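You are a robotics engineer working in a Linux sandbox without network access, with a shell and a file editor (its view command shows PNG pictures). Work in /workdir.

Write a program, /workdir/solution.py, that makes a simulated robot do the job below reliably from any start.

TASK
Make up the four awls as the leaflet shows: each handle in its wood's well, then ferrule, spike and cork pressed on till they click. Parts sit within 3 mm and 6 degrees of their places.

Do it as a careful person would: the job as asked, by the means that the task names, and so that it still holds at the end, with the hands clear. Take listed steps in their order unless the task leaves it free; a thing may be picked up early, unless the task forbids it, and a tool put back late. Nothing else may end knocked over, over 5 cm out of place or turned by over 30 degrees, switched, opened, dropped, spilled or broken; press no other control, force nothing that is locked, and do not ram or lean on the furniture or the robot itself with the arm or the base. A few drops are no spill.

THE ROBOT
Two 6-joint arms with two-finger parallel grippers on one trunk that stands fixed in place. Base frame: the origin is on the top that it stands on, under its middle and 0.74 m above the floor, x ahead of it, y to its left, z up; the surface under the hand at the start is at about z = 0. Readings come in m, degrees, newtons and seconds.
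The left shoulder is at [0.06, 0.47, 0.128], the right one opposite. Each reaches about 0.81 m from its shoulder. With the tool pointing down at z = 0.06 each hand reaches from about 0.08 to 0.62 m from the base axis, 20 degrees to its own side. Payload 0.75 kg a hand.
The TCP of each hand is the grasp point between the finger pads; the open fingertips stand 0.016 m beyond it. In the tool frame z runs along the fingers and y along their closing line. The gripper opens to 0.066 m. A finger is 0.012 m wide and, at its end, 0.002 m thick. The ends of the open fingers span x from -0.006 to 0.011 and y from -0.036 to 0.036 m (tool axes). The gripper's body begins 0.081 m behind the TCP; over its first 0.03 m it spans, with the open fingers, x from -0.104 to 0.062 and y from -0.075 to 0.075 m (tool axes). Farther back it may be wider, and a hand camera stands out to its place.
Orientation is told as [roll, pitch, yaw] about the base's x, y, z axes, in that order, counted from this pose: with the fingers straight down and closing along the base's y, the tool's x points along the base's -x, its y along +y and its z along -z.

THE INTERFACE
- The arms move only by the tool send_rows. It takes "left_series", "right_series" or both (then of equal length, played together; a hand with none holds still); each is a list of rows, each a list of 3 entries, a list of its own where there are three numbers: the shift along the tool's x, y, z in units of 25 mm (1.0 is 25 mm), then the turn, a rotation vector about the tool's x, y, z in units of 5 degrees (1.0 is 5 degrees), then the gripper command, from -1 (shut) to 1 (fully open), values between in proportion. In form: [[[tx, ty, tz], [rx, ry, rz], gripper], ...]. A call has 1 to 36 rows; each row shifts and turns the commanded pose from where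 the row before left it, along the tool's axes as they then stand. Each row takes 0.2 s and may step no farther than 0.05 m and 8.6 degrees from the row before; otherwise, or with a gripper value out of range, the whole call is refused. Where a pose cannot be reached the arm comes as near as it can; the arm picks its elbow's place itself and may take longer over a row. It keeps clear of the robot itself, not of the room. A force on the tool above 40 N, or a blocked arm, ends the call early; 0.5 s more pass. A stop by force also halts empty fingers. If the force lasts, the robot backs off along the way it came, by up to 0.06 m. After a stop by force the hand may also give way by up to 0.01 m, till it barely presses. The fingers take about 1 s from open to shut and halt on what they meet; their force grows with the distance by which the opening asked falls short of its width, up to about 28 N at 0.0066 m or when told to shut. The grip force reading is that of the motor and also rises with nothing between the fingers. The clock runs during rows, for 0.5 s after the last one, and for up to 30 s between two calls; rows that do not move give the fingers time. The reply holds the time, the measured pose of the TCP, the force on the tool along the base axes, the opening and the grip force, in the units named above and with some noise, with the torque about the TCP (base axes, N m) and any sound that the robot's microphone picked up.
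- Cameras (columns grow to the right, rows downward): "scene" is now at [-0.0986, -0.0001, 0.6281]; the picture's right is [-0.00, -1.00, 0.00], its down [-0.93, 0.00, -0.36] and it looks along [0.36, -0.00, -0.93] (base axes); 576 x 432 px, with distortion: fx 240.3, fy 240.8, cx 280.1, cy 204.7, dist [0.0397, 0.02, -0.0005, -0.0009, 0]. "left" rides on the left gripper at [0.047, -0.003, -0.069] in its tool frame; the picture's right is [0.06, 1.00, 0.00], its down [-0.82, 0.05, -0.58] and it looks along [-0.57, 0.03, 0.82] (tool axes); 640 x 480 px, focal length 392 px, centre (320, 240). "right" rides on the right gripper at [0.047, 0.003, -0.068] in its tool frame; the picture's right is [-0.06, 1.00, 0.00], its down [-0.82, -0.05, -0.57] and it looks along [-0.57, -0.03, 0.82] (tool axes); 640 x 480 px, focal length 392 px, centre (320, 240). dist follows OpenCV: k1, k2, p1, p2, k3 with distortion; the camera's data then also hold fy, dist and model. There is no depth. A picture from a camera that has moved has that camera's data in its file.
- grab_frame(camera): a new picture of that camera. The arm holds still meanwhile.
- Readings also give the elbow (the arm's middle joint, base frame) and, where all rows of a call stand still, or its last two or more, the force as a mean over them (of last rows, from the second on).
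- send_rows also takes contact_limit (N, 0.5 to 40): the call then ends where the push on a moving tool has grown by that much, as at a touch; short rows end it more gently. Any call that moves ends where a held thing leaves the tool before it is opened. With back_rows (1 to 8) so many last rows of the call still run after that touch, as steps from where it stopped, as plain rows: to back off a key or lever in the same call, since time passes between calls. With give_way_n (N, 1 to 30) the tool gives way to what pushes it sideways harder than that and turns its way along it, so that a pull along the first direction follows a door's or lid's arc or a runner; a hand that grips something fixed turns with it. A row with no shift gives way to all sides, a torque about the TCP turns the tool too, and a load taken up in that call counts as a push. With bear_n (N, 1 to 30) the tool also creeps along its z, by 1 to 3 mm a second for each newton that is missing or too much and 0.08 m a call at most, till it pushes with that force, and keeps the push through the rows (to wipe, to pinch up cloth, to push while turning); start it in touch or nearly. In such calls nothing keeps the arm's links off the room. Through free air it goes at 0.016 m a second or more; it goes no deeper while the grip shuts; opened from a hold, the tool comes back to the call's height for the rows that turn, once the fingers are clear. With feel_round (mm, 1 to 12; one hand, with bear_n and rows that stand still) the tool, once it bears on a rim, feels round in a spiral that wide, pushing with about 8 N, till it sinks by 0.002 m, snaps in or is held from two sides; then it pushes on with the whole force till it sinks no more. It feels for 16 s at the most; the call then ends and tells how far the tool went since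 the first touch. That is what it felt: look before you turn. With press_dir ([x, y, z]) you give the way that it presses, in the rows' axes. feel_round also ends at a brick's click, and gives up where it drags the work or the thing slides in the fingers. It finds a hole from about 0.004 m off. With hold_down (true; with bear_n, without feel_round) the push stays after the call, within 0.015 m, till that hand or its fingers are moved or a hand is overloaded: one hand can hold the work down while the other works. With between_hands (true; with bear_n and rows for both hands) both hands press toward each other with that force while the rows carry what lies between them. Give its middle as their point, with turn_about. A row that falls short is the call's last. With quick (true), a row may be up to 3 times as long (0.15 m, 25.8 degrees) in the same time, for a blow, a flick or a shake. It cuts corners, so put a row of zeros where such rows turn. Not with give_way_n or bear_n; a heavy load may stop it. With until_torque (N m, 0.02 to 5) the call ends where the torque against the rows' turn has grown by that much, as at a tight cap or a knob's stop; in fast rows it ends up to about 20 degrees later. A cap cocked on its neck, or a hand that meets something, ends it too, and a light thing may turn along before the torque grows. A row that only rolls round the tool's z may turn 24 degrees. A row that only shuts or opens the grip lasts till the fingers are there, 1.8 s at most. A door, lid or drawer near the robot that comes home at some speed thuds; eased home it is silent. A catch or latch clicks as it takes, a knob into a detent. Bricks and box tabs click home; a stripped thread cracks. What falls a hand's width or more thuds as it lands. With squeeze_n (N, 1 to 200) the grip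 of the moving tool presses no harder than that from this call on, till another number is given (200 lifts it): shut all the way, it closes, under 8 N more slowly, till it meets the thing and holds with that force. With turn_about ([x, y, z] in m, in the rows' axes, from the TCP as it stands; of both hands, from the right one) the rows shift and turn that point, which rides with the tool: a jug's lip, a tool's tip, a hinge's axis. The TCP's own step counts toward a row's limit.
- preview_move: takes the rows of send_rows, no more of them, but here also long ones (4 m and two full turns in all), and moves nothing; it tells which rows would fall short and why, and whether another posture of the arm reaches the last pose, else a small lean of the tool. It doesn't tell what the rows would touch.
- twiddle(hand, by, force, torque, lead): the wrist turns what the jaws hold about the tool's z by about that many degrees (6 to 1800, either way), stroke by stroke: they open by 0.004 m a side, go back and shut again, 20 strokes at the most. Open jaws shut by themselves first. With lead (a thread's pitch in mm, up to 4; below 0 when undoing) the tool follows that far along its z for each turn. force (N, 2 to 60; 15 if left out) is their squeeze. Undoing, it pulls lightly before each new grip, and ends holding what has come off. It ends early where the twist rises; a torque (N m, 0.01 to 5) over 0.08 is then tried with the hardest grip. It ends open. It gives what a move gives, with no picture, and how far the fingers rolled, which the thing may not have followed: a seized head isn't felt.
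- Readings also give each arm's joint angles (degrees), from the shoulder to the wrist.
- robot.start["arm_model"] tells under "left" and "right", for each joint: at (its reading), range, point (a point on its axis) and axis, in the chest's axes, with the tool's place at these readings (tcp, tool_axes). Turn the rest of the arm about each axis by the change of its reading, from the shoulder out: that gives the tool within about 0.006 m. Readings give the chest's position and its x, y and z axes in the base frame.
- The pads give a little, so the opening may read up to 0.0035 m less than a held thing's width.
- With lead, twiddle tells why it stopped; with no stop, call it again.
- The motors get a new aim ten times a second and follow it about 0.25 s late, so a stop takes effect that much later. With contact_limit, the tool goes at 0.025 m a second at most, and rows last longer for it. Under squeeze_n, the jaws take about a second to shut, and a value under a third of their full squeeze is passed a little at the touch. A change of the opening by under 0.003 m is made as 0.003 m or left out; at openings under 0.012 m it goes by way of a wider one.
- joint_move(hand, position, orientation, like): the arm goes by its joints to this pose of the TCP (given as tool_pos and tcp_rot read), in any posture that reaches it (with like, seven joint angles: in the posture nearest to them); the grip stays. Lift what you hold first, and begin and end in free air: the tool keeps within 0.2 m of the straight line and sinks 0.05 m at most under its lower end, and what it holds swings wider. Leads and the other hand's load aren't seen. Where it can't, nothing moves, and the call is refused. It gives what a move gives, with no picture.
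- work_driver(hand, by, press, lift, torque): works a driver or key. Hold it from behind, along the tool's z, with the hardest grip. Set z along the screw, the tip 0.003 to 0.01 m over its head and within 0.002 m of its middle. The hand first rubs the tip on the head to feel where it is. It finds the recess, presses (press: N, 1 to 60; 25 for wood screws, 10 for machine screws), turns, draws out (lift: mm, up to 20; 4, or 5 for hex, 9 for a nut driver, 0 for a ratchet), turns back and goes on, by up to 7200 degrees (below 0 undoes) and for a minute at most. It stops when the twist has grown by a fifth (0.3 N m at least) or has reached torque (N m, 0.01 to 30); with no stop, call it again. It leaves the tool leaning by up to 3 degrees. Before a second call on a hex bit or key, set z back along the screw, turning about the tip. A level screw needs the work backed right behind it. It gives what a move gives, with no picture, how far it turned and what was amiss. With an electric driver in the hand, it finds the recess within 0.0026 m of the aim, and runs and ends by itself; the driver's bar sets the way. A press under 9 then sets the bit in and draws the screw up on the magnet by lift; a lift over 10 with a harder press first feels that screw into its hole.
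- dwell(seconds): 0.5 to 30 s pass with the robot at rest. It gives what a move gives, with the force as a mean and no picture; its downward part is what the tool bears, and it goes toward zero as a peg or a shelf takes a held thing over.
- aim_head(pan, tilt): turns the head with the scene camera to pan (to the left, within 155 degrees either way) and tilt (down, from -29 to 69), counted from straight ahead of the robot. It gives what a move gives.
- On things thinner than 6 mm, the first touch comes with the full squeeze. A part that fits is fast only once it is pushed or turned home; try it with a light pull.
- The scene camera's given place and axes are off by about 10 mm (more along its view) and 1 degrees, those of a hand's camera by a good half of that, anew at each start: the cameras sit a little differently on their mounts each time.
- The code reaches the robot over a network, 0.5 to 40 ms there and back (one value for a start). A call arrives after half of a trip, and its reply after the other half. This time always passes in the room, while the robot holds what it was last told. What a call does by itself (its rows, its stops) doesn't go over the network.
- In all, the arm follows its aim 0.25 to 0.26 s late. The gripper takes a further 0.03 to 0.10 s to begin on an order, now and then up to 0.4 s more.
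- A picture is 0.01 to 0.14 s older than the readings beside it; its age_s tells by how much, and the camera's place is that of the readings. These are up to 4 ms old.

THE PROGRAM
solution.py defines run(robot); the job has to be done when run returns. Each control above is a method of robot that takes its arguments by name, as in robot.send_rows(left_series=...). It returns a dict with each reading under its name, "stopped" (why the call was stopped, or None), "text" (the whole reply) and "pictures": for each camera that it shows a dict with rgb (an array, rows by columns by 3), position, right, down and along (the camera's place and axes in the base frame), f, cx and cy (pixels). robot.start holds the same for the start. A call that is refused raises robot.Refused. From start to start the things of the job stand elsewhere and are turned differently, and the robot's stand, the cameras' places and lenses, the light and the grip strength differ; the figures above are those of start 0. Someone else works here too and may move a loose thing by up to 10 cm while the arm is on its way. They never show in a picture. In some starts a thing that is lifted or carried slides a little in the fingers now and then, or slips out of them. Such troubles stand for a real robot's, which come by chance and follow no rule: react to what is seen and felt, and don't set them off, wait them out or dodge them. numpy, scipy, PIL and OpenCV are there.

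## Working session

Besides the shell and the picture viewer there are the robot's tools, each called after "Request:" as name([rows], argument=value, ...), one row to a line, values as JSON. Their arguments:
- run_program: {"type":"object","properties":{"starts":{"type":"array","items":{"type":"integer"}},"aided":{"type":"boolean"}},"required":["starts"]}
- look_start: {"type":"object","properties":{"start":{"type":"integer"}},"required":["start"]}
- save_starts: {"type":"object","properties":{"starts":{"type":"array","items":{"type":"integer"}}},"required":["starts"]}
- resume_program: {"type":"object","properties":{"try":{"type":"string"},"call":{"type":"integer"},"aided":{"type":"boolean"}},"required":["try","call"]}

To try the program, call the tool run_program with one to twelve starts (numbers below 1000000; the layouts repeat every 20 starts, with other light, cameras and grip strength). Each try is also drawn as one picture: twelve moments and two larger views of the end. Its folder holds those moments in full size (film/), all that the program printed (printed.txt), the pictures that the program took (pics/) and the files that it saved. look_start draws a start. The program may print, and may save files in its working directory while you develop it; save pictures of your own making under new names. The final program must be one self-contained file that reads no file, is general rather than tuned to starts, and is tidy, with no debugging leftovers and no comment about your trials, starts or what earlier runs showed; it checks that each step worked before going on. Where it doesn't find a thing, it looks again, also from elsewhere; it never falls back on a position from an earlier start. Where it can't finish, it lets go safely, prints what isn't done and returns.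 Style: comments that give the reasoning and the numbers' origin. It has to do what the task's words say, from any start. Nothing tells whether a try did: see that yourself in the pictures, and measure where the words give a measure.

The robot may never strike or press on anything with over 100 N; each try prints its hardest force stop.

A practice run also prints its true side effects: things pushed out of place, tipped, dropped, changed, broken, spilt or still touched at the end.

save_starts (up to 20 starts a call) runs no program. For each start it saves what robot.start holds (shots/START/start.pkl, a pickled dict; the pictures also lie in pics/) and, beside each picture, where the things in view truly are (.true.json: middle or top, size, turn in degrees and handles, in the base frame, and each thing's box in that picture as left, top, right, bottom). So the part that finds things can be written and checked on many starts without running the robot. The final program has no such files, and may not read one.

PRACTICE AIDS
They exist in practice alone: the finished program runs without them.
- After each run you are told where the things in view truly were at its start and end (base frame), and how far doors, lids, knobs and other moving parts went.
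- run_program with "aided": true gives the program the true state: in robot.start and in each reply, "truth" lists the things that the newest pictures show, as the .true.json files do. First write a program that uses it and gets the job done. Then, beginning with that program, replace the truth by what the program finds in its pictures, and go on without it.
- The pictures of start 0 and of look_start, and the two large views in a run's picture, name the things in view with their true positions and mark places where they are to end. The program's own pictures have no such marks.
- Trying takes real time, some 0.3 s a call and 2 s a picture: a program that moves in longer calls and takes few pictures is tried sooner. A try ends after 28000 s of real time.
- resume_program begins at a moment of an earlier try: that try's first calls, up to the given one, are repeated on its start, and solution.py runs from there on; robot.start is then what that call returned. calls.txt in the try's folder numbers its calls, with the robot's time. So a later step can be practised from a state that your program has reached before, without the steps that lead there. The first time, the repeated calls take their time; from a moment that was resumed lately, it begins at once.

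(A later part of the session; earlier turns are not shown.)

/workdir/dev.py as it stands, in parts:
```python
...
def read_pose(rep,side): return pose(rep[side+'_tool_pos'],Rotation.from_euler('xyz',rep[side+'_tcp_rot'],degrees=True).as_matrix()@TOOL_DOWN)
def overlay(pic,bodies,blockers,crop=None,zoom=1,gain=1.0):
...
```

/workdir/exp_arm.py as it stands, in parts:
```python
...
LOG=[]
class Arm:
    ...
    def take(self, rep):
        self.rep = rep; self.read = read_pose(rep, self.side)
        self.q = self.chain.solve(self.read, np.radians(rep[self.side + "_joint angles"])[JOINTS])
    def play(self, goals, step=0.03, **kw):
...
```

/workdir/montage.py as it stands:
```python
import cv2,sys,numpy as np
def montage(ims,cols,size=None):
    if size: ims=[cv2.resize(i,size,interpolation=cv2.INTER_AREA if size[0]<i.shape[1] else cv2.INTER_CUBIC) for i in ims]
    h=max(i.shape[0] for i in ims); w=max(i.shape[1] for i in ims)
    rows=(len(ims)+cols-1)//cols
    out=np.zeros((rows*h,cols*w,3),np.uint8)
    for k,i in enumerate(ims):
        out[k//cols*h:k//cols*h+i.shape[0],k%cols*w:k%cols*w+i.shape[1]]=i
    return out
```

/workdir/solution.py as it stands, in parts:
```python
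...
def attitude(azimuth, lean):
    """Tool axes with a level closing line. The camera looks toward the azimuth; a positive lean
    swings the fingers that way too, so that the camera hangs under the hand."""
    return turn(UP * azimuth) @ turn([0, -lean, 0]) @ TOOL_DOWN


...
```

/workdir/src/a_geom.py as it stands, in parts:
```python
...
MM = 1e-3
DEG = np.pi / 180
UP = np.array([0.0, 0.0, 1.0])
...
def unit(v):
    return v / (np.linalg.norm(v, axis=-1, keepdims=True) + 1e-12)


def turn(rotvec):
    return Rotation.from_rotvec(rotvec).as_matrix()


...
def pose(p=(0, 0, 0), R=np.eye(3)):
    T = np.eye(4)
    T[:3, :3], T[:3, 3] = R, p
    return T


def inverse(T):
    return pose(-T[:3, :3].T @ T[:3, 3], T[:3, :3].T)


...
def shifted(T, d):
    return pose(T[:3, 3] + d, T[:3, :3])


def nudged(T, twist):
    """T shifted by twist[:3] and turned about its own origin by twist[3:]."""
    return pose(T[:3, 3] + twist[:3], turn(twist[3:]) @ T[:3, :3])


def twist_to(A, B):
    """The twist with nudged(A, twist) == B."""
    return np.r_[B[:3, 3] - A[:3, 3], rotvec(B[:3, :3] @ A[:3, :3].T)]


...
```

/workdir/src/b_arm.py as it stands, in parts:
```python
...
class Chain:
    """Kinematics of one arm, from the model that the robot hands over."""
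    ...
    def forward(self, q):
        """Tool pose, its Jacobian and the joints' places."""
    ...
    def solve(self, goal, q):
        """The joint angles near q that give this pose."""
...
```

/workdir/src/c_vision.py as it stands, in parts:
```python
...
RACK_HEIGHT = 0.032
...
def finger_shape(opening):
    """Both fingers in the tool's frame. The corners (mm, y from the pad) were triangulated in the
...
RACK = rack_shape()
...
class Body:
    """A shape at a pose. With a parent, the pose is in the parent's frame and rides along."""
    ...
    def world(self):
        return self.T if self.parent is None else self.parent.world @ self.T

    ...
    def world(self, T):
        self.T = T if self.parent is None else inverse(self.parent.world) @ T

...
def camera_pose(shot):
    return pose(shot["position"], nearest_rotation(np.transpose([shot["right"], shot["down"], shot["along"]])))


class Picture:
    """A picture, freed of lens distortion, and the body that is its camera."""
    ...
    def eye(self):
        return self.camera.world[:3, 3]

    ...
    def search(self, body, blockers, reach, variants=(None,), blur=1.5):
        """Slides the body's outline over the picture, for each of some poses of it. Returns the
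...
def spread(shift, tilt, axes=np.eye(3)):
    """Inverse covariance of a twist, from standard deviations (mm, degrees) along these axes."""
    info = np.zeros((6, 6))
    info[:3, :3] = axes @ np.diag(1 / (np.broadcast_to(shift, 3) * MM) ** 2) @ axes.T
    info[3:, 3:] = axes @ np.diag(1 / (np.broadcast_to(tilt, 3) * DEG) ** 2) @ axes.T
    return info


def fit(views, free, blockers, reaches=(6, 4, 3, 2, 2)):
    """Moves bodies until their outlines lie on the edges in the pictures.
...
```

```bash
cd /workdir; cat exp_arm.py exp1.py dev.py t1.py
```

```text
import pickle, time
np.set_printoptions(precision=4, suppress=True, linewidth=170)
def read_pose(rep, side):
    return pose(rep[side + "_tool_pos"], Rotation.from_euler("xyz", rep[side + "_tcp_rot"], degrees=True).as_matrix() @ TOOL_DOWN)
LOG=[]
class Arm:
    def __init__(self, robot, side):
        self.robot, self.side = robot, side
        self.chain = Chain(robot.start["arm_model"][side], np.array(robot.start["chest position"]))
        self.take(robot.start); self.aim = self.read.copy(); self.grip = 1.0
        self.slack = np.radians([[0.2, 0.9, 0.5, 0.2, 0.3, 0.2]] * 2)
    def take(self, rep):
        self.rep = rep; self.read = read_pose(rep, self.side)
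        self.q = self.chain.solve(self.read, np.radians(rep[self.side + "_joint angles"])[JOINTS])
    def play(self, goals, step=0.03, **kw):
        rows = []
        for goal in goals:
            tw = twist_to(self.aim, goal); n = int(max(np.linalg.norm(tw[:3]) / step, np.linalg.norm(tw[3:]) / (8 * DEG))) + 1
            for k in range(n):
                R = self.aim[:3, :3]
                rows.append([list(R.T @ tw[:3] / n / 0.025), list(R.T @ tw[3:] / n / (5 * DEG)), self.grip])
                self.aim = nudged(self.aim, tw / n)
        for k in range(0, len(rows), 36):
            self.take(self.robot.send_rows(**{self.side + "_series": rows[k:k + 36]}, **kw))
            if self.rep["stopped"] or "out of reach" in self.rep["text"]: print('!!', self.rep["stopped"], [l for l in self.rep["text"].split('\n') if 'reach' in l])
        qa=self.chain.solve(self.aim,self.q)
        LOG.append(dict(kind='move',side=self.side,q=self.q,qa=qa,rep={k:v for k,v in self.rep.items() if k not in('text','truth','pictures')}))
    def settle(self, goal, tol=0.3 * MM, tries=5, hold=2):
        errs=[]
        qg = self.chain.solve(goal, self.q)
        for _ in range(tries):
            need = qg - self.q
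            moving = np.abs(need) > np.radians([0.015, 0.02, 0.02, 0.15, 0.15, 0.15])
            q1 = np.where(moving, qg, self.q)
            T, J, _ = self.chain.forward(q1)
            q1[:3] += np.linalg.solve(J[:3, :3], goal[:3, 3] - T[:3, 3]); need = q1 - self.q
            way = (need > 0).astype(int); i = np.arange(6); before = self.q
            over = np.sign(need) * self.slack[way, i] * moving
            self.play([self.chain.forward(q1 + over)[0]] * (1 + hold) + [self.chain.forward(q1)[0]])
            short = (q1 - self.q) * np.sign(need)
            stuck = np.abs(self.q - before) < 0.02 * DEG
            self.slack[way, i] += moving * np.where(stuck, np.maximum(short, 0.1 * self.slack[way, i]), 0.8 * short)
            e = twist_to(self.read, goal); errs.append(round(np.linalg.norm(e[:3]) * 1e3, 2))
            if np.linalg.norm(e[:3]) < tol: break
        return errs
    def snap(self, tag):
        r = self.robot.grab_frame(camera=self.side)
        LOG.append(dict(kind='pic',tag=tag,side=self.side,shot=r['pictures'][self.side],q=self.q,read=self.read,rep={k:v for k,v in self.rep.items() if k not in('text','pictures')},truth=r.get('truth')))
RACKS={(0.3379, 0.1073, 0.22): (0.318, 0.038), (0.3292, 0.1308, 0.221): (0.358, 0.098), (0.3477, 0.0691, 0.2198): (0.228, -0.018), (0.3197, 0.1532, 0.221): (0.28, 0.076), (0.3508, 0.2285, 0.2431): (0.264, 0.1), (0.3351, 0.114, 0.2202): (0.352, -0.006), (0.317, 0.1581, 0.2209): (0.25, -0.01), (0.3254, 0.1402, 0.2205): (0.242, 0.146), (0.3007, 0.2919, 0.3121): (0.308, 0.086), (0.3257, 0.1401, 0.2213): (0.348, 0.112), (0.3418, 0.2417, 0.2572): (0.32, 0.1), (0.3221, 0.148, 0.221): (0.358, 0.078), (0.3131, 0.1653, 0.2859): (0.324, 0.134), (0.3211, 0.1503, 0.2206): (0.256, -0.008), (0.343, 0.0884, 0.2194): (0.39, 0.008),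 (0.3509, 0.0511, 0.2193): (0.322, 0.03), (0.3327, 0.2546, 0.2672): (0.258, 0.08), (0.2905, 0.0006, 0.2197): (0.37, -0.028), (0.3451, 0.2374, 0.2436): (0.388, -0.012), (0.327, 0.1368, 0.2211): (0.258, 0.084)}

def run(robot):
    key=min(RACKS,key=lambda k:np.linalg.norm(np.array(k)-robot.start['left_tool_pos'])); rx,ry=RACKS[key]; print(rx,ry)
    arms={s:Arm(robot,s) for s in('left','right')}
    LOG.append(dict(kind='start',start=robot.start,rack=(rx,ry)))
    park=lambda a,sg:a.play([shifted(a.aim,[0,0,0.25-a.aim[2,3]]),pose([0.28,sg*0.36,0.25],attitude(-sg*30*DEG,0))])
    park(arms['right'],-1)
    rng=np.random.default_rng(1)
    for side,sg in(('left',1),('right',-1)):
        a=arms[side]; S=np.array([0.06,sg*0.47,0.128]); n=0
        while n<12:
            az=-sg*rng.uniform(0,110)*DEG; lean=rng.uniform(-15,50)*DEG
            R=attitude(az,lean); look=R@np.array([-0.574,0,0.819]); 
            tgt=np.array([rx-0.01,ry+sg*rng.uniform(0,0.09),0.032]); cam=tgt-look*rng.uniform(0.14,0.32)
            p=cam-R@np.array([0.047,0,-0.069])+[0,0,0.02]
            w=p-0.2*R[:,2]-S
            if p[2]<0.125 or np.linalg.norm(w)>0.59 or np.linalg.norm(w[:2])<0.25 or abs(np.arctan2(w[1],w[0]))>72*DEG or p[0]>rx+0.03: continue
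            q=a.chain.solve(pose(p,R),a.q)
            if abs(q[4])<20*DEG or abs(q[3])>100*DEG or q[4]>115*DEG: continue
            n+=1
            a.play([pose(p,R)]); a.snap('cal')
            if n%3==0:
                print(side,a.settle(pose(p,R)),end=' ')
                for k in range(3):
                    p=p+rng.normal(size=3)*[1,1,1]*(2,1,0.6)[k]*MM; print(a.settle(pose(p,R)),end=' ')
                print(np.degrees(a.slack).round(2).ravel())
                a.snap('cal2')
        park(a,sg)
    pickle.dump(LOG,open('log.pkl','wb'))
import pickle, glob, json, sys, time
from montage import *
exec(''.join(open(f).read() for f in sorted(glob.glob('/workdir/src/[a-c]_*.py'))))
np.set_printoptions(precision=4, suppress=True, linewidth=170)
def read_pose(rep,side): return pose(rep[side+'_tool_pos'],Rotation.from_euler('xyz',rep[side+'_tcp_rot'],degrees=True).as_matrix()@TOOL_DOWN)
def overlay(pic,bodies,blockers,crop=None,zoom=1,gain=1.0):
    im=np.clip(pic.rgb[:,:,::-1]*gain,0,255).astype('u1'); o=np.zeros(2)
    if crop is not None:
        (u,v),h=crop; u=int(np.clip(u,h,pic.size[0]-h)); v=int(np.clip(v,h,pic.size[1]-h)); im=im[v-h:v+h,u-h:u+h]; o=np.array([u-h,v-h])
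    im=cv2.resize(im,None,fx=zoom,fy=zoom,interpolation=cv2.INTER_CUBIC)
    for b,col in zip(bodies,[(0,0,255),(0,255,0),(255,0,255),(255,255,0),(0,255,255)]*9):
        for u in pic.outline(b,blockers)[1]: cv2.circle(im,tuple(int(round(a)) for a in (u-o+.5)*zoom-.5),1 if zoom>1 else 0,col,-1)
    return im[::-1,::-1].copy()
from dev import *
g,X=pickle.load(open('fing.pkl','rb'))
for s in (0,1,6,13):
    d=pickle.load(open(f'shots/{s}/start.pkl','rb')); side='left'
    hand=Body(finger_shape(0.066),read_pose(d,side)); cam=Body(None,np.eye(4),hand); cam.world=camera_pose(d['pictures'][side]); nominal=cam.world
    pic=Picture(d['pictures'][side],cam); t=time.time()
    fing=Body(hand.shape,hand.world); ray=unit(hand.world[:3,3]-pic.eye)
    sc,T=pic.search(fing,[],60,[shifted(fing.world,ray*k*MM) for k in range(-18,19,3)],blur=2.5)
    cam.world=hand.world@inverse(T)@cam.world
    q,C=fit([(pic,hand)],[(cam,nominal,spread(6,0.4))],[],(8,5,3,2,2))
    print(s,sc,q,hand.world[:3,:3].T@twist_to(nominal,cam.world)[:3]*1e3,np.sqrt(np.diag(C))*1e3,time.time()-t)
```

```bash
cd /workdir; cat > an1.py <<'EOF'
from dev import *
L=pickle.load(open('runs/007_start1/log.pkl','rb'))
st=L[0]['start']
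ch={s:Chain(st['arm_model'][s],np.array(st['chest position'])) for s in('left','right')}
prev={}
n=0
for e in L:
    if e['kind']=='move' and e['side']=='left':
        s=e['side']; r=e['rep']; T,J,_=ch[s].forward(e['q'])
        F=np.r_[r[s+'_force'],r[s+'_wrist_torque']]
        tau=J.T@F
        dq=np.degrees(e['q']-prev.get(s,e['q'])); prev[s]=e['q']
        print('%6.1f'%r['t'],'dq',np.array2string(dq,precision=2,floatmode='fixed'),'err',np.array2string(np.degrees(e['qa']-e['q']),precision=2,floatmode='fixed'),'tau',np.array2string(tau,precision=2,floatmode='fixed'))
        n+=1
        if n>45: break
EOF
python an1.py
```

```text
   3.7 dq [0.00 0.00 0.00 0.00 0.00 0.00] err [-0.27 -1.04  0.82  0.04 -0.55 -0.39] tau [ 0.14 -0.29 -1.80 -0.00 -0.97 -0.02]
   5.2 dq [ -5.82  19.44 -34.21   1.55  37.97 -33.75] err [-0.03  1.07 -1.03 -0.46  0.67 -0.33] tau [ 0.14  0.23  1.78  0.17  1.06 -0.01]
   6.5 dq [-13.10 -15.15  10.78   5.01  -8.97 -35.31] err [-0.16 -0.91  0.32  0.24 -0.25 -0.29] tau [ 0.02 -0.11 -1.76  0.01 -1.03 -0.01]
   7.8 dq [-0.57 -1.13  0.79  0.67 -0.57 -0.69] err [ 0.41  0.22 -0.47 -0.43  0.32  0.40] tau [-0.03 -0.21 -0.31  0.00 -0.07 -0.02]
   9.2 dq [ 0.10  0.21 -0.24 -0.17  0.28  0.21] err [ 0.31  0.00 -0.23 -0.26  0.04  0.19] tau [ 0.06  0.21  0.08  0.08 -0.04  0.01]
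  10.5 dq [ 0.23  0.02 -0.33  0.01  0.02  0.34] err [ 0.09 -0.04  0.13 -0.27 -0.02 -0.15] tau [ 0.12 -0.47 -1.25  0.13 -0.50  0.02]
  11.8 dq [-0.05 -0.08  0.31 -0.05 -0.30 -0.26] err [ 0.14  0.06 -0.20 -0.21  0.30  0.26] tau [ 0.26  0.07  0.02  0.11 -0.07 -0.02]
  13.1 dq [ 0.07  0.13 -0.31 -0.00  0.34 -0.32] err [ 0.07 -0.06  0.11 -0.21 -0.03  0.32] tau [ 0.11 -0.04 -0.37  0.09 -0.13  0.03]
  14.4 dq [ 1.13 -0.28  0.26 -0.18 -0.19  1.23] err [ 0.05 -0.24  0.40 -0.08  0.02  0.30] tau [ 0.24 -0.10 -0.32  0.12 -0.26 -0.02]
  15.7 dq [-0.02 -0.12  0.36  0.19 -0.01  0.07] err [ 0.02 -0.13  0.05 -0.19  0.01  0.24] tau [ 0.28 -0.22 -0.82  0.19 -0.31 -0.00]
  17.1 dq [ 0.05 -0.20  0.24 -0.35 -0.13 -0.04] err [ 0.02  0.06 -0.18  0.08  0.13  0.28] tau [-0.06 -0.21 -0.83 -0.03 -0.32  0.01]
  18.4 dq [ 0.04  0.03 -0.05  0.20  0.25  0.03] err [ 0.03  0.05 -0.15 -0.20 -0.08  0.25] tau [ 0.29 -0.45 -1.00  0.21 -0.31 -0.02]
  19.7 dq [-0.26 -0.08  0.10  0.23 -0.21 -0.07] err [ 0.17  0.18 -0.30 -0.23  0.21  0.32] tau [ 0.14 -0.11 -0.56  0.12 -0.20  0.02]
  21.0 dq [ 0.34 -0.02 -0.09 -0.50 -0.01  0.37] err [-0.09  0.06 -0.11  0.15  0.18 -0.04] tau [ 0.16 -0.40 -0.61  0.14 -0.16  0.02]
  22.3 dq [-0.43  0.27 -0.37  0.44  0.14 -0.44] err [ 0.31  0.06  0.02 -0.29  0.01  0.44] tau [ 0.05 -0.03 -0.11  0.01 -0.08  0.01]
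  23.6 dq [ 0.19  0.28  0.05 -0.17 -0.07  0.18] err [ 0.12 -0.22 -0.03 -0.12  0.07  0.20] tau [ 0.12  0.44  0.29  0.02 -0.10  0.02]
  24.9 dq [-0.10 -0.46  0.11  0.39 -0.12  0.00] err [ 0.15  0.20 -0.09 -0.39  0.12  0.19] tau [ 0.13 -0.01 -0.40  0.13 -0.40  0.00]
  26.2 dq [ 0.06  0.13 -0.31 -0.43  0.14  0.09] err [ 0.16  0.11  0.16 -0.08  0.06  0.11] tau [ 0.11 -0.68 -1.37  0.10 -0.38  0.01]
  27.6 dq [-0.26  0.07  0.29  0.42 -0.03 -0.49] err [ 0.37  0.00 -0.09 -0.42  0.03  0.49] tau [ 0.02 -0.18 -0.55  0.01 -0.28 -0.00]
  29.1 dq [ 13.25  10.44 -13.91  -3.79  15.68  45.17] err [ 0.27  1.12 -0.72  0.23  0.47  0.49] tau [-0.03  0.24  1.76 -0.00  0.90  0.00]
  30.2 dq [ -6.54  -7.06  22.94   1.64 -26.83 -20.86] err [-0.16 -0.90  0.50  0.08 -0.45 -0.40] tau [ 0.02  0.03 -1.39  0.01 -0.90  0.03]
  31.9 dq [  8.82   3.91 -18.78   3.65  23.64  53.28] err [ 0.40  0.94 -0.83  0.33  0.51  0.60] tau [ 0.12  0.30  2.01 -0.05  1.07  0.01]
  33.3 dq [ 0.47  0.99 -1.02  0.23  0.59  0.80] err [-0.07 -0.05  0.19  0.10 -0.08 -0.21] tau [-0.04 -0.50 -1.32  0.04 -0.44  0.03]
  34.6 dq [ 0.09  0.15 -0.01 -0.09  0.03 -0.34] err [-0.10 -0.14  0.14  0.09 -0.03  0.13] tau [ 0.07 -0.22 -0.61  0.03 -0.21  0.01]
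  35.9 dq [-0.02 -0.03  0.04 -0.00 -0.00 -0.02] err [-0.14 -0.10  0.09  0.20  0.00  0.02] tau [ 0.22  0.11 -0.38  0.14 -0.37  0.04]
  37.2 dq [-0.03 -0.09  0.20  0.04 -0.13  0.26] err [-0.10 -0.01 -0.11  0.16  0.13 -0.11] tau [ 0.02  0.11 -0.53  0.00 -0.35 -0.01]
  38.5 dq [ 0.11 -0.18  0.02 -0.01 -0.07  0.02] err [-0.21  0.09 -0.04  0.16  0.07 -0.02] tau [ 0.11 -0.28 -0.87  0.11 -0.38 -0.02]
  39.8 dq [ 0.11  0.22 -0.09  0.33 -0.08 -0.14] err [-0.06  0.22 -0.26 -0.13  0.08  0.14] tau [-0.15  0.45  0.39 -0.13 -0.05 -0.01]
  41.1 dq [ 0.01  0.45 -0.48 -0.06 -0.05  0.49] err [-0.15 -0.28  0.28  0.06  0.05 -0.22] tau [-0.44 -0.36 -1.27 -0.15 -0.62  0.02]
  42.5 dq [-0.06 -0.09  0.33 -0.02  0.00 -0.18] err [-0.05 -0.12 -0.12  0.02  0.16 -0.04] tau [-0.16 -0.22 -0.83 -0.01 -0.29 -0.01]
  43.8 dq [-0.05 -0.01 -0.01 -0.05  0.16 -0.06] err [ 0.01 -0.11 -0.11  0.05 -0.00  0.05] tau [ 0.06 -0.01 -0.71  0.15 -0.38  0.02]
  45.1 dq [ 0.10  0.01 -0.33 -0.01 -0.01 -0.27] err [-0.06 -0.11  0.21  0.01  0.01  0.27] tau [-0.23 -0.21 -1.12 -0.08 -0.59  0.01]
  46.4 dq [-0.17 -0.14  0.37 -0.04 -0.20  0.30] err [ 0.08 -0.01  0.09  0.04  0.01 -0.06] tau [-0.28 -0.21 -0.92 -0.10 -0.47 -0.00]
  47.7 dq [ 0.18  0.02  0.07 -0.03 -0.07 -0.23] err [-0.08 -0.04  0.02  0.03  0.07  0.23] tau [ 0.08 -0.15 -0.79  0.11 -0.40  0.00]
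  49.2 dq [-0.14 -0.55  0.57 -0.05 -0.57  0.15] err [ 0.08  0.46 -0.49  0.05  0.57  0.02] tau [ 0.21 -0.08 -0.54  0.17 -0.32 -0.03]
  50.5 dq [ 0.21  0.18 -0.14  0.07  0.50  0.02] err [-0.10  0.33 -0.41 -0.07  0.16 -0.02] tau [ 0.36 -0.41 -0.64  0.24 -0.09  0.04]
  51.9 dq [-0.09  0.25 -0.30 -0.02  0.29 -0.19] err [-0.05  0.08 -0.11  0.02 -0.13  0.19] tau [-0.17 -0.33  0.11 -0.11  0.30 -0.01]
  53.2 dq [-0.00 -0.01  0.20  0.06 -0.23  0.39] err [ 0.03 -0.01 -0.14 -0.06  0.02 -0.14] tau [-0.23  0.48  0.29 -0.12 -0.22 -0.01]
  54.5 dq [-0.03  0.01 -0.26 -0.00 -0.10 -0.21] err [ 0.03 -0.03  0.13  0.00  0.10  0.21] tau [ 0.17 -0.23 -1.17  0.14 -0.55 -0.03]
  55.8 dq [ 0.31 -0.06  0.19  0.03 -0.04 -0.10] err [-0.28 -0.03  0.00 -0.03  0.04  0.10] tau [-0.13 -0.00 -0.68  0.01 -0.38  0.04]
  57.1 dq [-0.26  0.35 -0.25  0.09  0.31  0.44] err [-0.03 -0.32  0.18 -0.09 -0.15 -0.27] tau [ 0.23 -0.35 -1.37  0.14 -0.60  0.01]
  58.4 dq [-0.09 -0.09  0.32  0.01 -0.35 -0.21] err [ 0.01 -0.23 -0.14 -0.01  0.20 -0.07] tau [ 0.21  0.09 -0.57  0.13 -0.42  0.03]
  61.2 dq [ -35.10   -2.35   25.12   25.63  -32.99 -123.80] err [ 0.06  0.87 -0.01 -0.29 -0.04  0.02] tau [ 0.28 -0.20  0.17  0.08  0.17 -0.00]
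  63.9 dq [ 50.43  -5.42  -5.42 -37.56   5.43 142.99] err [ 0.08  1.26 -1.05 -0.05  0.46  0.22] tau [-0.04  0.30  1.84  0.15  1.00  0.01]
  65.4 dq [-17.45  14.50 -14.68   7.27  14.87 -47.12] err [ 0.03  0.98 -0.50 -0.00 -0.07 -0.10] tau [ 0.11  0.65  1.87 -0.01  0.83 -0.01]
  66.8 dq [ 0.12  0.98 -0.70 -0.00  0.02 -0.08] err [-0.09  0.04  0.16  0.00 -0.02  0.08] tau [ 0.28 -0.18 -0.46  0.13 -0.13 -0.04]
```

```bash
cd /workdir; cat > an2.py <<'EOF'
from dev import *
def mount(shot,read,opening=0.066):
    hand=Body(finger_shape(opening),read); cam=Body(None,np.eye(4),hand); cam.world=camera_pose(shot); nominal=cam.world
    pic=Picture(shot,cam)
    fing=Body(hand.shape,hand.world); ray=unit(hand.world[:3,3]-pic.eye)
    sc,T=pic.search(fing,[],60,[shifted(fing.world,ray*k*MM) for k in range(-18,19,3)],blur=2.5)
    cam.world=hand.world@inverse(T)@cam.world
    q,C=fit([(pic,hand)],[(cam,nominal,spread(6,0.4))],[],(8,5,3,2,2))
    return cam.T,q
if __name__=='__main__':
  out={}
  for s in (1,7,10):
    L=pickle.load(open(f'runs/007_start{s}/log.pkl','rb')); st=L[0]['start']; rx,ry=L[0]['rack']
    M={side:mount(st['pictures'][side],read_pose(st,side)) for side in('left','right')}
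    print(s,[M[k][1] for k in M])
    ims=[];res=[]
    for e in L:
        if e['kind']!='pic': continue
        side=e['side']
        hand=Body(finger_shape(0.066),e['read']); cam=Body(None,M[side][0],hand); pic=Picture(e['shot'],cam)
        rack=Body(RACK,pose([rx,ry,RACK_HEIGHT]))
        t=time.time()
        ray=unit(rack.world[:3,3]-pic.eye)
        sc,T=pic.search(rack,[hand],50,[nudged(rack.world,np.r_[ray*k*MM,0,0,a*DEG]) for k in (-15,0,15) for a in(-4,0,4)],blur=4)
        rack.world=T
        q,C=fit([(pic,rack)],[(rack,T,spread(20,5))],[hand],(14,10,7,5,3,2,2))
        tw=twist_to(pose([rx,ry,RACK_HEIGHT]),rack.world)
        print(side,e['tag'],'%.2f'%sc,'%.2f %d'%q[0],(tw[:3]*1e3).round(1),np.degrees(tw[3:]).round(2),'sd',(np.sqrt(np.diag(C))*[1e3,1e3,1e3,57,57,57]).round(2),'%.1fs'%(time.time()-t))
        res.append(dict(side=side,q=e['q'],read=e['read'],rack=rack.world,C=C,quality=q[0],M=M[side][0],tag=e['tag']))
        if e['tag']=='cal': ims.append(overlay(pic,[rack,hand],[hand]))
    out[s]=res
    cv2.imwrite(f'v/cal{s}.png',montage(ims[::2],4,(480,360)))
  pickle.dump(out,open('calfits.pkl','wb'))
EOF
python an2.py > an2.txt; head -34 an2.txt
```

```text
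1 [[(np.float64(1.0), np.int64(103))], [(np.float64(1.0), np.int64(136))]]
left cal 0.71 0.94 369 [ 10.8 -13.9   8.2] [-2.17 -0.71  1.72] sd [0.17 0.18 0.2  0.08 0.15 0.07] 0.1s
left cal 0.78 0.97 382 [ 15.  -16.2   4.3] [-1.45 -1.48  1.57] sd [0.07 0.16 0.26 0.11 0.32 0.04] 0.1s
left cal 0.83 0.97 388 [ 21.1 -15.4   8.7] [-1.44 -1.45  1.8 ] sd [0.08 0.39 0.46 0.13 0.42 0.05] 0.1s
left cal2 0.83 0.94 375 [ 21.2 -15.4   8.4] [-1.46 -1.07  1.96] sd [0.09 0.41 0.49 0.14 0.44 0.05] 0.1s
left cal 0.80 0.97 387 [ 16.2 -17.2   5.3] [-1.46 -1.28  1.74] sd [0.13 0.22 0.44 0.15 0.35 0.06] 0.1s
left cal 0.84 0.98 390 [ 16.9 -14.5   7.3] [-1.8  -1.48  1.92] sd [0.09 0.25 0.26 0.09 0.25 0.04] 0.1s
left cal 0.80 0.97 369 [ 14.8 -16.6   5.5] [-1.5  -1.09  2.11] sd [0.17 0.18 0.38 0.14 0.28 0.07] 0.1s
left cal2 0.79 0.96 367 [ 14.6 -16.6   4.9] [-1.56 -1.01  1.99] sd [0.17 0.17 0.38 0.14 0.28 0.07] 0.1s
left cal 0.77 0.94 375 [24.5 -7.3  2.9] [-0.5  -0.64  2.99] sd [0.07 0.36 0.25 0.08 0.3  0.05] 0.1s
left cal 0.78 0.95 356 [  7.  -17.1   4.9] [-2.23 -0.15  1.68] sd [0.22 0.13 0.25 0.11 0.17 0.1 ] 0.1s
left cal 0.74 0.97 385 [ 13.4 -15.2   4.2] [-1.58 -1.29  1.82] sd [0.07 0.12 0.2  0.08 0.21 0.04] 0.1s
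left cal2 0.70 0.98 388 [ 13.4 -15.1   4.4] [-1.64 -1.39  1.9 ] sd [0.07 0.11 0.18 0.08 0.2  0.04] 0.1s
left cal 0.75 0.95 377 [ 12.4 -14.    8.5] [-2.13 -0.73  1.97] sd [0.18 0.22 0.23 0.09 0.17 0.07] 0.1s
left cal 0.72 0.96 376 [ 10.2 -16.    6. ] [-2.14 -0.55  1.9 ] sd [0.18 0.15 0.25 0.1  0.18 0.07] 0.1s
left cal 0.81 0.98 391 [ 15.6 -14.2   6.2] [-1.64 -1.33  1.76] sd [0.09 0.2  0.24 0.09 0.23 0.04] 0.1s
left cal2 0.77 0.98 384 [ 15.4 -14.5   6. ] [-1.62 -1.38  1.88] sd [0.08 0.19 0.22 0.09 0.24 0.04] 0.1s
right cal 0.77 0.97 378 [ 10.7 -12.   -0.6] [ 0.08  1.45 -0.81] sd [0.08 0.27 0.22 0.08 0.22 0.04] 0.1s
right cal 0.88 0.97 386 [  7.8 -11.3   3. ] [-0.08  1.49 -0.08] sd [0.09 0.33 0.45 0.13 0.46 0.05] 0.1s
right cal 0.81 0.94 377 [ 11.8 -11.1   4.6] [ 0.51  1.69 -0.59] sd [0.09 0.31 0.24 0.07 0.28 0.05] 0.1s
right cal2 0.84 0.94 375 [ 11.3 -11.4   4.3] [ 0.33  1.66 -0.53] sd [0.09 0.32 0.27 0.08 0.3  0.05] 0.1s
right cal 0.76 0.97 362 [  9.4 -11.5  -0.4] [-0.13  1.24 -0.57] sd [0.05 0.18 0.23 0.09 0.3  0.04] 0.1s
right cal 0.77 0.98 379 [ 11.9 -16.   -4.1] [-0.38  1.47 -1.2 ] sd [0.3  0.38 0.29 0.1  0.16 0.1 ] 0.1s
right cal 0.82 0.93 371 [  5.9 -12.2  -1.1] [-0.35  1.68 -0.19] sd [0.15 0.31 0.53 0.17 0.36 0.07] 0.1s
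right cal2 0.85 0.97 388 [  6.3 -12.   -0.5] [-0.25  1.43 -0.27] sd [0.14 0.28 0.47 0.16 0.34 0.06] 0.1s
right cal 0.83 0.96 328 [  7.1 -13.6  -3.6] [-0.42  1.77 -0.55] sd [0.25 0.16 0.36 0.16 0.21 0.12] 0.1s
right cal 0.81 0.93 372 [  8.6 -11.6   0.8] [ 0.06  1.7  -0.45] sd [0.07 0.31 0.36 0.11 0.36 0.05] 0.1s
right cal 0.83 0.95 380 [  9.1 -12.7  -2.1] [-0.14  1.68 -0.74] sd [0.15 0.28 0.32 0.12 0.22 0.06] 0.1s
right cal2 0.84 0.96 385 [  9.4 -13.3  -2. ] [-0.17  1.54 -0.81] sd [0.16 0.27 0.32 0.12 0.22 0.06] 0.1s
right cal 0.82 0.97 389 [  7.5 -13.9  -3.1] [-0.34  1.57 -0.73] sd [0.23 0.3  0.4  0.14 0.23 0.08] 0.1s
right cal 0.81 0.97 386 [ 11.1 -16.6  -6.1] [-0.42  1.48 -1.12] sd [0.48 0.56 0.46 0.13 0.19 0.14] 0.1s
right cal 0.87 0.97 377 [  8.5 -13.2  -2.4] [-0.35  1.52 -0.66] sd [0.16 0.18 0.28 0.11 0.19 0.07] 0.1s
right cal2 0.86 0.96 371 [  8.6 -12.8  -2.5] [-0.32  1.6  -0.58] sd [0.17 0.19 0.29 0.11 0.19 0.07] 0.1s
7 [[(np.float64(0.9857142857142858), np.int64(138))], [(np.float64(1.0), np.int64(136))]]
```

View /workdir/v/cal1.png

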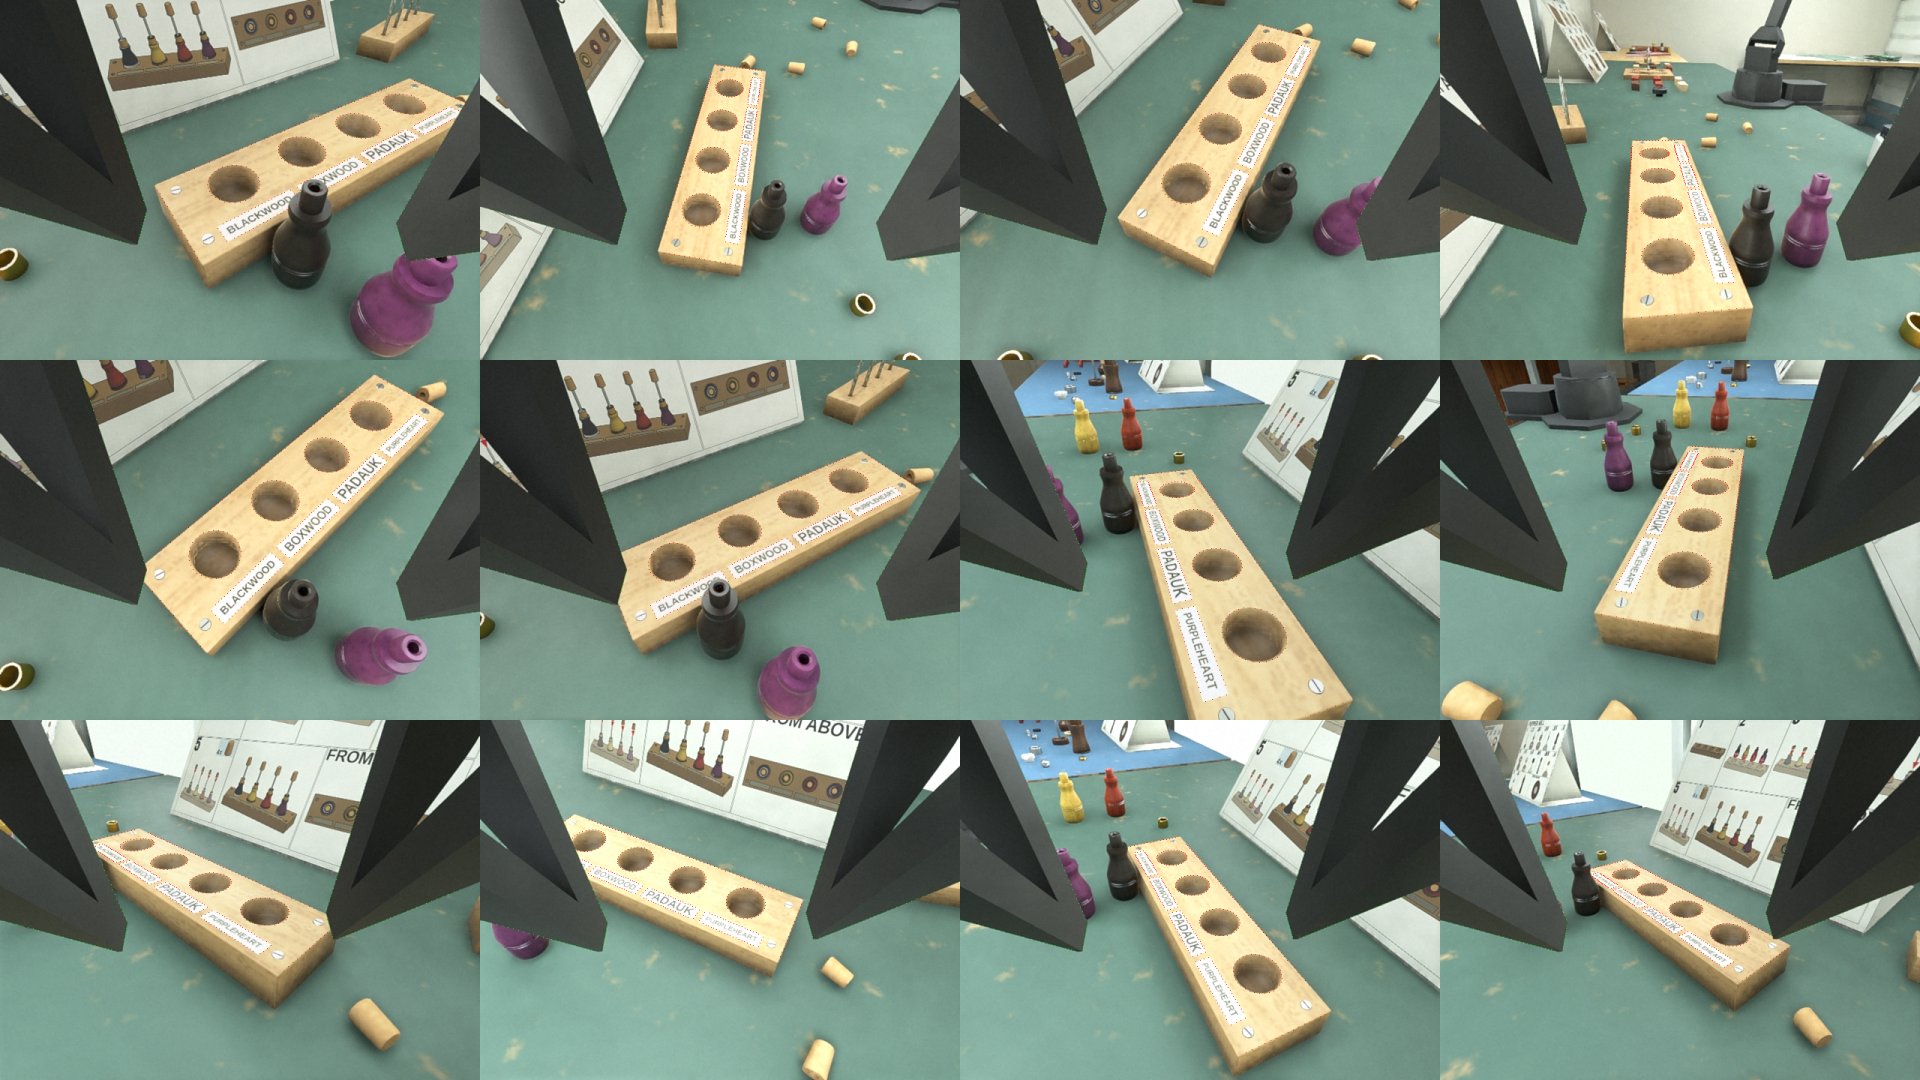

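```bash
cd /workdir; cat > an3.py <<'EOF'
from dev import *
from scipy.optimize import least_squares
out=pickle.load(open('calfits.pkl','rb'))
def grav(ch,q):
    T,J,P=ch.forward(q)
    # masses at: upper arm middle, forearm middle, wrist/hand
    ax=J[3:].T
    pts=[(0.79,P[1]+0.7*(P[2]-P[1]),1),(0.32,P[2]+0.4*(P[4]-P[2]),2),(0.41,P[2]+0.9*(P[4]-P[2]),3),(0.12,P[4]+0.2*(T[:3,3]-P[4]),4),(0.6,P[4]+0.45*(T[:3,3]-P[4]),5)]
    tau=np.zeros(6)
    for m,p,last in pts:
        for j in range(last+1): tau[j]+=ax[j]@np.cross(p-P[j],[0,0,-9.81*m])
    return tau
for s,res in out.items():
    L=pickle.load(open(f'runs/007_start{s}/log.pkl','rb')); st=L[0]['start']
    ch={k:Chain(st['arm_model'][k],np.array(st['chest position'])) for k in('left','right')}
    res=[r for r in res if r['quality'][0]>0.85]
    for r in res: r['tau']=grav(ch[r['side']],r['q'])
    for model in ('off','off+flex','off+flex+base'):
        def parts(x): return x[:4],{'left':x[4:28],'right':x[28:52]}
        def resid(x,raw=False):
            rk,A=parts(x); rack=pose([rk[0],rk[1],rk[2]],turn(UP*rk[3])); o=[]
            for r in res:
                a=A[r['side']]; dq=a[:6]+a[6:12]*r['tau']
                T=ch[r['side']].forward(r['q']+dq)[0]
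                sh=ch[r['side']].points[1]
                T=pose(sh+a[18:21],turn(a[21:24]))@pose(-sh)@T
                T=T@pose(a[12:15],turn(a[15:18]))
                pred=r['read']@inverse(T)@rack
                e=twist_to(pred,r['rack'])
                if raw: o.append(e); continue
                Cc=r['C']*2+np.diag(np.r_[[0.3e-3]*3,[0.05*DEG]*3]**2)
                o.append(np.linalg.solve(np.linalg.cholesky(Cc),e))
            if raw: return np.array(o)
            sd=np.r_[[2*DEG]*6,np.array([1e-6,0.3,0.3,0.5,1,1])*DEG*(1 if 'flex' in model else 1e-5),[0.7*MM]*3,[0.4*DEG]*3,np.r_[[3*MM]*3,[1*DEG]*3]*(1 if 'base' in model else 1e-4)]
            return np.concatenate(o+[A['left']/sd,A['right']/sd,[(rk[2]-0.032)/0.01]])
        x0=np.zeros(52); x0[:3]=res[0]['rack'][:3,3]
        sol=least_squares(resid,x0,x_scale=1e-2,max_nfev=8)
        E=resid(sol.x,True); rk,A=parts(sol.x)
        print(s,model,'rms',(E.std(0)*[1e3,1e3,1e3,57,57,57]).round(2),'rack',(rk*[1e3,1e3,1e3,57.3]).round(1))
        if model!='off' or 1:
          for k in A: print('    ',k,'off',np.degrees(A[k][:6]).round(2),'flex',np.degrees(A[k][6:12]).round(2),'tool',(A[k][12:15]*1e3).round(1),np.degrees(A[k][15:18]).round(2), 'base',(A[k][18:21]*1e3).round(1),np.degrees(A[k][21:]).round(2))
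EOF
python an3.py
```

```text
1 off rms [0.25 0.45 0.35 0.11 0.15 0.08] rack [364.4  93.8  34.6   0.7]
     left off [-0.37 -0.33 -0.08 -0.61  2.49 -1.46] flex [-0. -0.  0.  0.  0. -0.] tool [-1.1 -0.1  0.6] [ 0.15 -0.01  0.06] base [ 0. -0. -0.] [0. 0. 0.]
     right off [ 1.29  0.06 -0.45 -1.47 -0.44  0.15] flex [-0. -0.  0. -0.  0. -0.] tool [-1.1 -0.2  0.5] [-0.16 -0.06  0.01] base [-0.  0.  0.] [-0. -0.  0.]
1 off+flex rms [0.25 0.43 0.34 0.1  0.15 0.09] rack [365.2  94.5  34.4   0.7]
     left off [-0.49 -0.33 -0.61 -0.63  2.48 -1.52] flex [-0.    0.    0.15  0.06 -0.   -0.  ] tool [-1.1  0.   0.7] [ 0.15 -0.03  0.06] base [ 0. -0.  0.] [0. 0. 0.]
     right off [ 1.26  0.22 -0.75 -1.47 -0.45  0.07] flex [-0.   -0.    0.03 -0.09  0.42 -0.  ] tool [-1.3 -0.5  0.8] [-0.17 -0.03  0.  ] base [-0.  0. -0.] [-0. -0.  0.]
1 off+flex+base rms [0.23 0.41 0.34 0.11 0.13 0.09] rack [366.   94.2  34.5   0.7]
     left off [-0.54 -0.9  -0.8  -0.69  2.6  -1.73] flex [-0.    0.03  0.21 -0.12 -0.01 -0.  ] tool [-0.7  0.4  0.5] [ 0.07 -0.15  0.07] base [ 0.2 -2.   0. ] [0.23 0.42 0.14]
     right off [ 0.84 -0.54 -0.62 -1.47 -0.38 -0.07] flex [ 0.    0.01  0.05 -0.3   0.27 -0.  ] tool [-0.8 -0.6  0.7] [-0.18 -0.11 -0.  ] base [-0.2  2.  -0.2] [-0.41  0.21  0.21]
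7 off rms [0.3  0.47 0.54 0.16 0.23 0.06] rack [263.4 140.7  35.    0.3]
     left off [ 1.04 -0.09 -0.65 -2.5   2.13 -1.71] flex [-0. -0.  0. -0.  0.  0.] tool [-1.2 -0.2 -0.1] [0.33 0.08 0.07] base [ 0. -0.  0.] [-0.  0. -0.]
     right off [ 1.49  0.29 -0.33 -3.19  0.44  3.44] flex [ 0. -0.  0.  0.  0.  0.] tool [-1.7 -0.   0. ] [-0.08  0.18  0.14] base [-0.  0. -0.] [-0. -0.  0.]
7 off+flex rms [0.26 0.4  0.47 0.16 0.22 0.06] rack [265.1 142.5  33.9   0.5]
     left off [ 0.65  0.2  -0.5  -2.5   2.01 -1.9 ] flex [ 0.   -0.06 -0.   -0.11 -0.26  0.  ] tool [-0.8 -0.   0. ] [ 0.31 -0.03  0.08] base [ 0. -0. -0.] [-0.  0. -0.]
     right off [ 1.38  1.15 -0.51 -3.21  0.56  3.16] flex [ 0.   -0.05 -0.13 -0.17  0.68  0.  ] tool [-1.8 -0.5  0.1] [-0.04  0.08  0.13] base [-0.  0.  0.] [-0. -0.  0.]
7 off+flex+base rms [0.22 0.34 0.41 0.13 0.16 0.06] rack [265.1 142.1  33.8   0.3]
     left off [ 0.46 -0.28 -0.36 -2.72  1.93 -2.1 ] flex [-0.   -0.03  0.05  0.1  -0.25  0.  ] tool [-0.5  0.3 -0.3] [ 0.11 -0.01  0.08] base [ 0.1 -2.4 -0. ] [-0.17  0.52 -0.11]
     right off [ 1.02  0.32 -0.02 -3.12  0.62  3.27] flex [ 0.   -0.03 -0.14 -0.32  0.17  0.  ] tool [-1.2 -0.3  0.4] [-0.17 -0.16  0.13] base [-0.1  2.4 -0.1] [-0.52 -0.24  0.26]
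10 off rms [0.23 0.37 0.36 0.1  0.12 0.08] rack [314.9  97.9  32.5   0.7]
     left off [-0.1  -0.01  0.31 -2.69  2.27  0.08] flex [ 0.  0.  0. -0.  0. -0.] tool [-0.7  0.5  0.7] [ 0.08 -0.2  -0.  ] base [-0. -0. -0.] [ 0. -0.  0.]
     right off [-1.02 -0.26  0.34  5.17 -0.72  0.63] flex [ 0. -0.  0. -0.  0.  0.] tool [-1.1 -0.8  0.5] [ 0.06 -0.1   0.02] base [0. 0. 0.] [-0. -0. -0.]
10 off+flex rms [0.24 0.33 0.34 0.09 0.12 0.07] rack [315.4  98.8  32.7   0.8]
     left off [-0.2  -0.3  -0.15 -2.73  2.27  0.07] flex [ 0.    0.05  0.15 -0.24  0.33 -0.  ] tool [-0.5  0.6  0.7] [ 0.09 -0.19 -0.  ] base [-0. -0. -0.] [ 0. -0.  0.]
     right off [-1.02 -0.08 -0.33  5.14 -0.77  0.55] flex [-0.   -0.01  0.14 -0.84  0.3   0.  ] tool [-1.3 -1.   0.3] [ 0.04 -0.02  0.02] base [0. 0. 0.] [-0. -0. -0.]
10 off+flex+base rms [0.19 0.3  0.35 0.11 0.13 0.07] rack [313.7  98.7  32.8   0.7]
     left off [-0.01 -0.14  0.25 -2.63  2.2   0.16] flex [-0.    0.04  0.08 -0.05  0.06  0.  ] tool [-0.5  0.5  0.3] [ 0.24 -0.12 -0.01] base [-0.1  0.5 -0.9] [-0.07 -0.5   0.  ]
     right off [-0.68  0.45  0.17  5.24 -0.87  0.78] flex [ 0.   -0.02  0.04 -0.69  0.01  0.  ] tool [-0.8 -0.8  0.5] [-0.18 -0.12  0.03] base [ 0.1 -0.5  0.8] [ 0.21 -0.66 -0.17]
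```

```bash
cd /workdir; cat > exp2.py <<'EOF'

def run(robot):
    a=Arm(robot,'left'); LOG.append(dict(kind='start',start=robot.start))
    def qplay(qs,tag):
        a.play([a.chain.forward(q)[0] for q in qs],step=0.049); LOG[-1]['tag']=tag; LOG[-1]['q0']=q0
    for P,R in (([0.33,0.10,0.2],attitude(-54*DEG,0)),([0.2,0.25,0.2],attitude(-54*DEG,20*DEG))):
        a.play([pose(P,R)]); q0=a.chain.solve(pose(P,R),a.q)
        sc=np.radians([0.4,1,1,0.5,0.5,0.5])*[1,1,-1,1,1,1]
        seq=list(np.arange(0,2.01,0.25))+list(np.arange(1.75,-2.01,-0.25))+list(np.arange(-1.75,1.01,0.25))
        for s in seq: qplay([q0+s*sc]*4,'ramp')
        for k in range(3):
            a.take(robot.dwell(seconds=5)); LOG.append(dict(kind='move',side='left',q=a.q,qa=q0+seq[-1]*sc,q0=q0,tag='dwell',rep={k:v for k,v in a.rep.items() if k not in('text','truth','pictures')}))
        sc=np.radians([0.4,1.1,0.8,0.4,0.5,0.4])*[1,1,-1,1,1,1]
        for rep,n,A in((1,12,1.8),(1,20,1.8),(2,8,1.6),(2,14,1.6)):
            for sgn in(1,-1):
                qplay([q0+sgn*3*sc]*3,'pre')
                qplay([q0+(-1)**k*A*(1-0.7*k/n)*sc for k in range(n) for _ in range(rep)]+[q0],f'dither{rep},{n}')
    pickle.dump(LOG,open('log.pkl','wb'))
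EOF
cat src/[a-c]_*.py exp_arm.py exp2.py > solution.py
```

```text
(no output)
```

Request:
run_program(starts=[0,5], aided=true)

```text
start 0: the program ran to its end; ended at 229 s after 114 calls; force stops 0; side effects: none; picture: runs/008_start0/film.png
truly, at the start (base frame, m): blackwood handle middle [0.153, 0.104, 0.04], turned 146.0 degrees; boxwood handle middle [0.339, 0.286, 0.04], turned 69.0 degrees; padauk handle middle [0.1, 0.201, 0.04], turned -155.0 degrees; purpleheart handle middle [0.224, 0.299, 0.04], turned 80.0 degrees; brass ferrule middle [0.456, 0.331, 0.007], turned -29.0 degrees; steel spike middle [0.394, -0.154, 0.052], turned 87.0 degrees; cork guard middle [0.25, -0.162, 0.008], turned -45.0 degrees; brass ferrule middle [0.187, 0.167, 0.007], turned -120.0 degrees; steel spike middle [0.392, -0.194, 0.052], turned 87.0 degrees; cork guard middle [0.385, -0.344, 0.008], turned 2.0 degrees; brass ferrule middle [0.223, 0.214, 0.007], turned -41.0 degrees; steel spike middle [0.39, -0.234, 0.052], turned 87.0 degrees; cork guard middle [0.088, -0.091, 0.008], turned -7.0 degrees; brass ferrule middle [0.253, -0.239, 0.007], turned 32.0 degrees; steel spike middle [0.389, -0.274, 0.052], turned 87.0 degrees; cork guard middle [0.187, 0.014, 0.008], turned 167.0 degrees
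truly, at the end (base frame, m): blackwood handle middle [0.153, 0.104, 0.04], turned 146.0 degrees; boxwood handle middle [0.339, 0.286, 0.04], turned 69.0 degrees; padauk handle middle [0.1, 0.201, 0.04], turned -155.0 degrees; purpleheart handle middle [0.224, 0.299, 0.04], turned 80.0 degrees; brass ferrule middle [0.456, 0.331, 0.007], turned -29.0 degrees; steel spike middle [0.394, -0.154, 0.052], turned 87.0 degrees; cork guard middle [0.25, -0.162, 0.008], turned -45.0 degrees; brass ferrule middle [0.187, 0.167, 0.007], turned -120.0 degrees; steel spike middle [0.392, -0.194, 0.052], turned 87.0 degrees; cork guard middle [0.385, -0.344, 0.008], turned 2.0 degrees; brass ferrule middle [0.223, 0.214, 0.007], turned -41.0 degrees; steel spike middle [0.39, -0.234, 0.052], turned 87.0 degrees; cork guard middle [0.088, -0.091, 0.008], turned -7.0 degrees; brass ferrule middle [0.253, -0.239, 0.007], turned 32.0 degrees; steel spike middle [0.389, -0.274, 0.052], turned 87.0 degrees; cork guard middle [0.187, 0.014, 0.008], turned 167.0 degrees

start 5: the program ran to its end; ended at 227 s after 114 calls; force stops 0; side effects: none; picture: runs/008_start5/film.png
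truly, at the start (base frame, m): blackwood handle middle [0.187, 0.273, 0.04], turned -124.0 degrees; boxwood handle middle [0.231, 0.01, 0.04], turned -136.0 degrees; padauk handle middle [0.446, 0.432, 0.04], turned 145.0 degrees; purpleheart handle middle [0.393, 0.293, 0.04], turned -149.0 degrees; brass ferrule middle [0.464, 0.246, 0.007], turned 140.0 degrees; steel spike middle [0.417, -0.28, 0.052], turned 93.0 degrees; cork guard middle [0.11, -0.152, 0.008], turned -109.0 degrees; brass ferrule middle [0.363, 0.225, 0.007], turned -56.0 degrees; steel spike middle [0.419, -0.32, 0.052], turned 93.0 degrees; cork guard middle [0.482, -0.086, 0.008], turned -27.0 degrees; brass ferrule middle [0.278, 0.127, 0.007], turned -18.0 degrees; steel spike middle [0.421, -0.36, 0.052], turned 93.0 degrees; cork guard middle [0.316, -0.2, 0.008], turned 135.0 degrees; brass ferrule middle [0.438, 0.03, 0.007], turned 92.0 degrees; steel spike middle [0.422, -0.4, 0.052], turned 93.0 degrees; cork guard middle [0.263, -0.257, 0.008], turned 74.0 degrees
truly, at the end (base frame, m): blackwood handle middle [0.187, 0.273, 0.04], turned -124.0 degrees; boxwood handle middle [0.231, 0.01, 0.04], turned -136.0 degrees; padauk handle middle [0.446, 0.432, 0.04], turned 145.0 degrees; purpleheart handle middle [0.393, 0.293, 0.04], turned -149.0 degrees; brass ferrule middle [0.464, 0.246, 0.007], turned 140.0 degrees; steel spike middle [0.417, -0.28, 0.052], turned 93.0 degrees; cork guard middle [0.11, -0.152, 0.008], turned -109.0 degrees; brass ferrule middle [0.363, 0.225, 0.007], turned -56.0 degrees; steel spike middle [0.419, -0.32, 0.052], turned 93.0 degrees; cork guard middle [0.482, -0.086, 0.008], turned -27.0 degrees; brass ferrule middle [0.278, 0.127,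 0.007], turned -18.0 degrees; steel spike middle [0.421, -0.36, 0.052], turned 93.0 degrees; cork guard middle [0.316, -0.2, 0.008], turned 135.0 degrees; brass ferrule middle [0.438, 0.03, 0.007], turned 92.0 degrees; steel spike middle [0.422, -0.4, 0.052], turned 93.0 degrees; cork guard middle [0.263, -0.257, 0.008], turned 74.0 degrees
```

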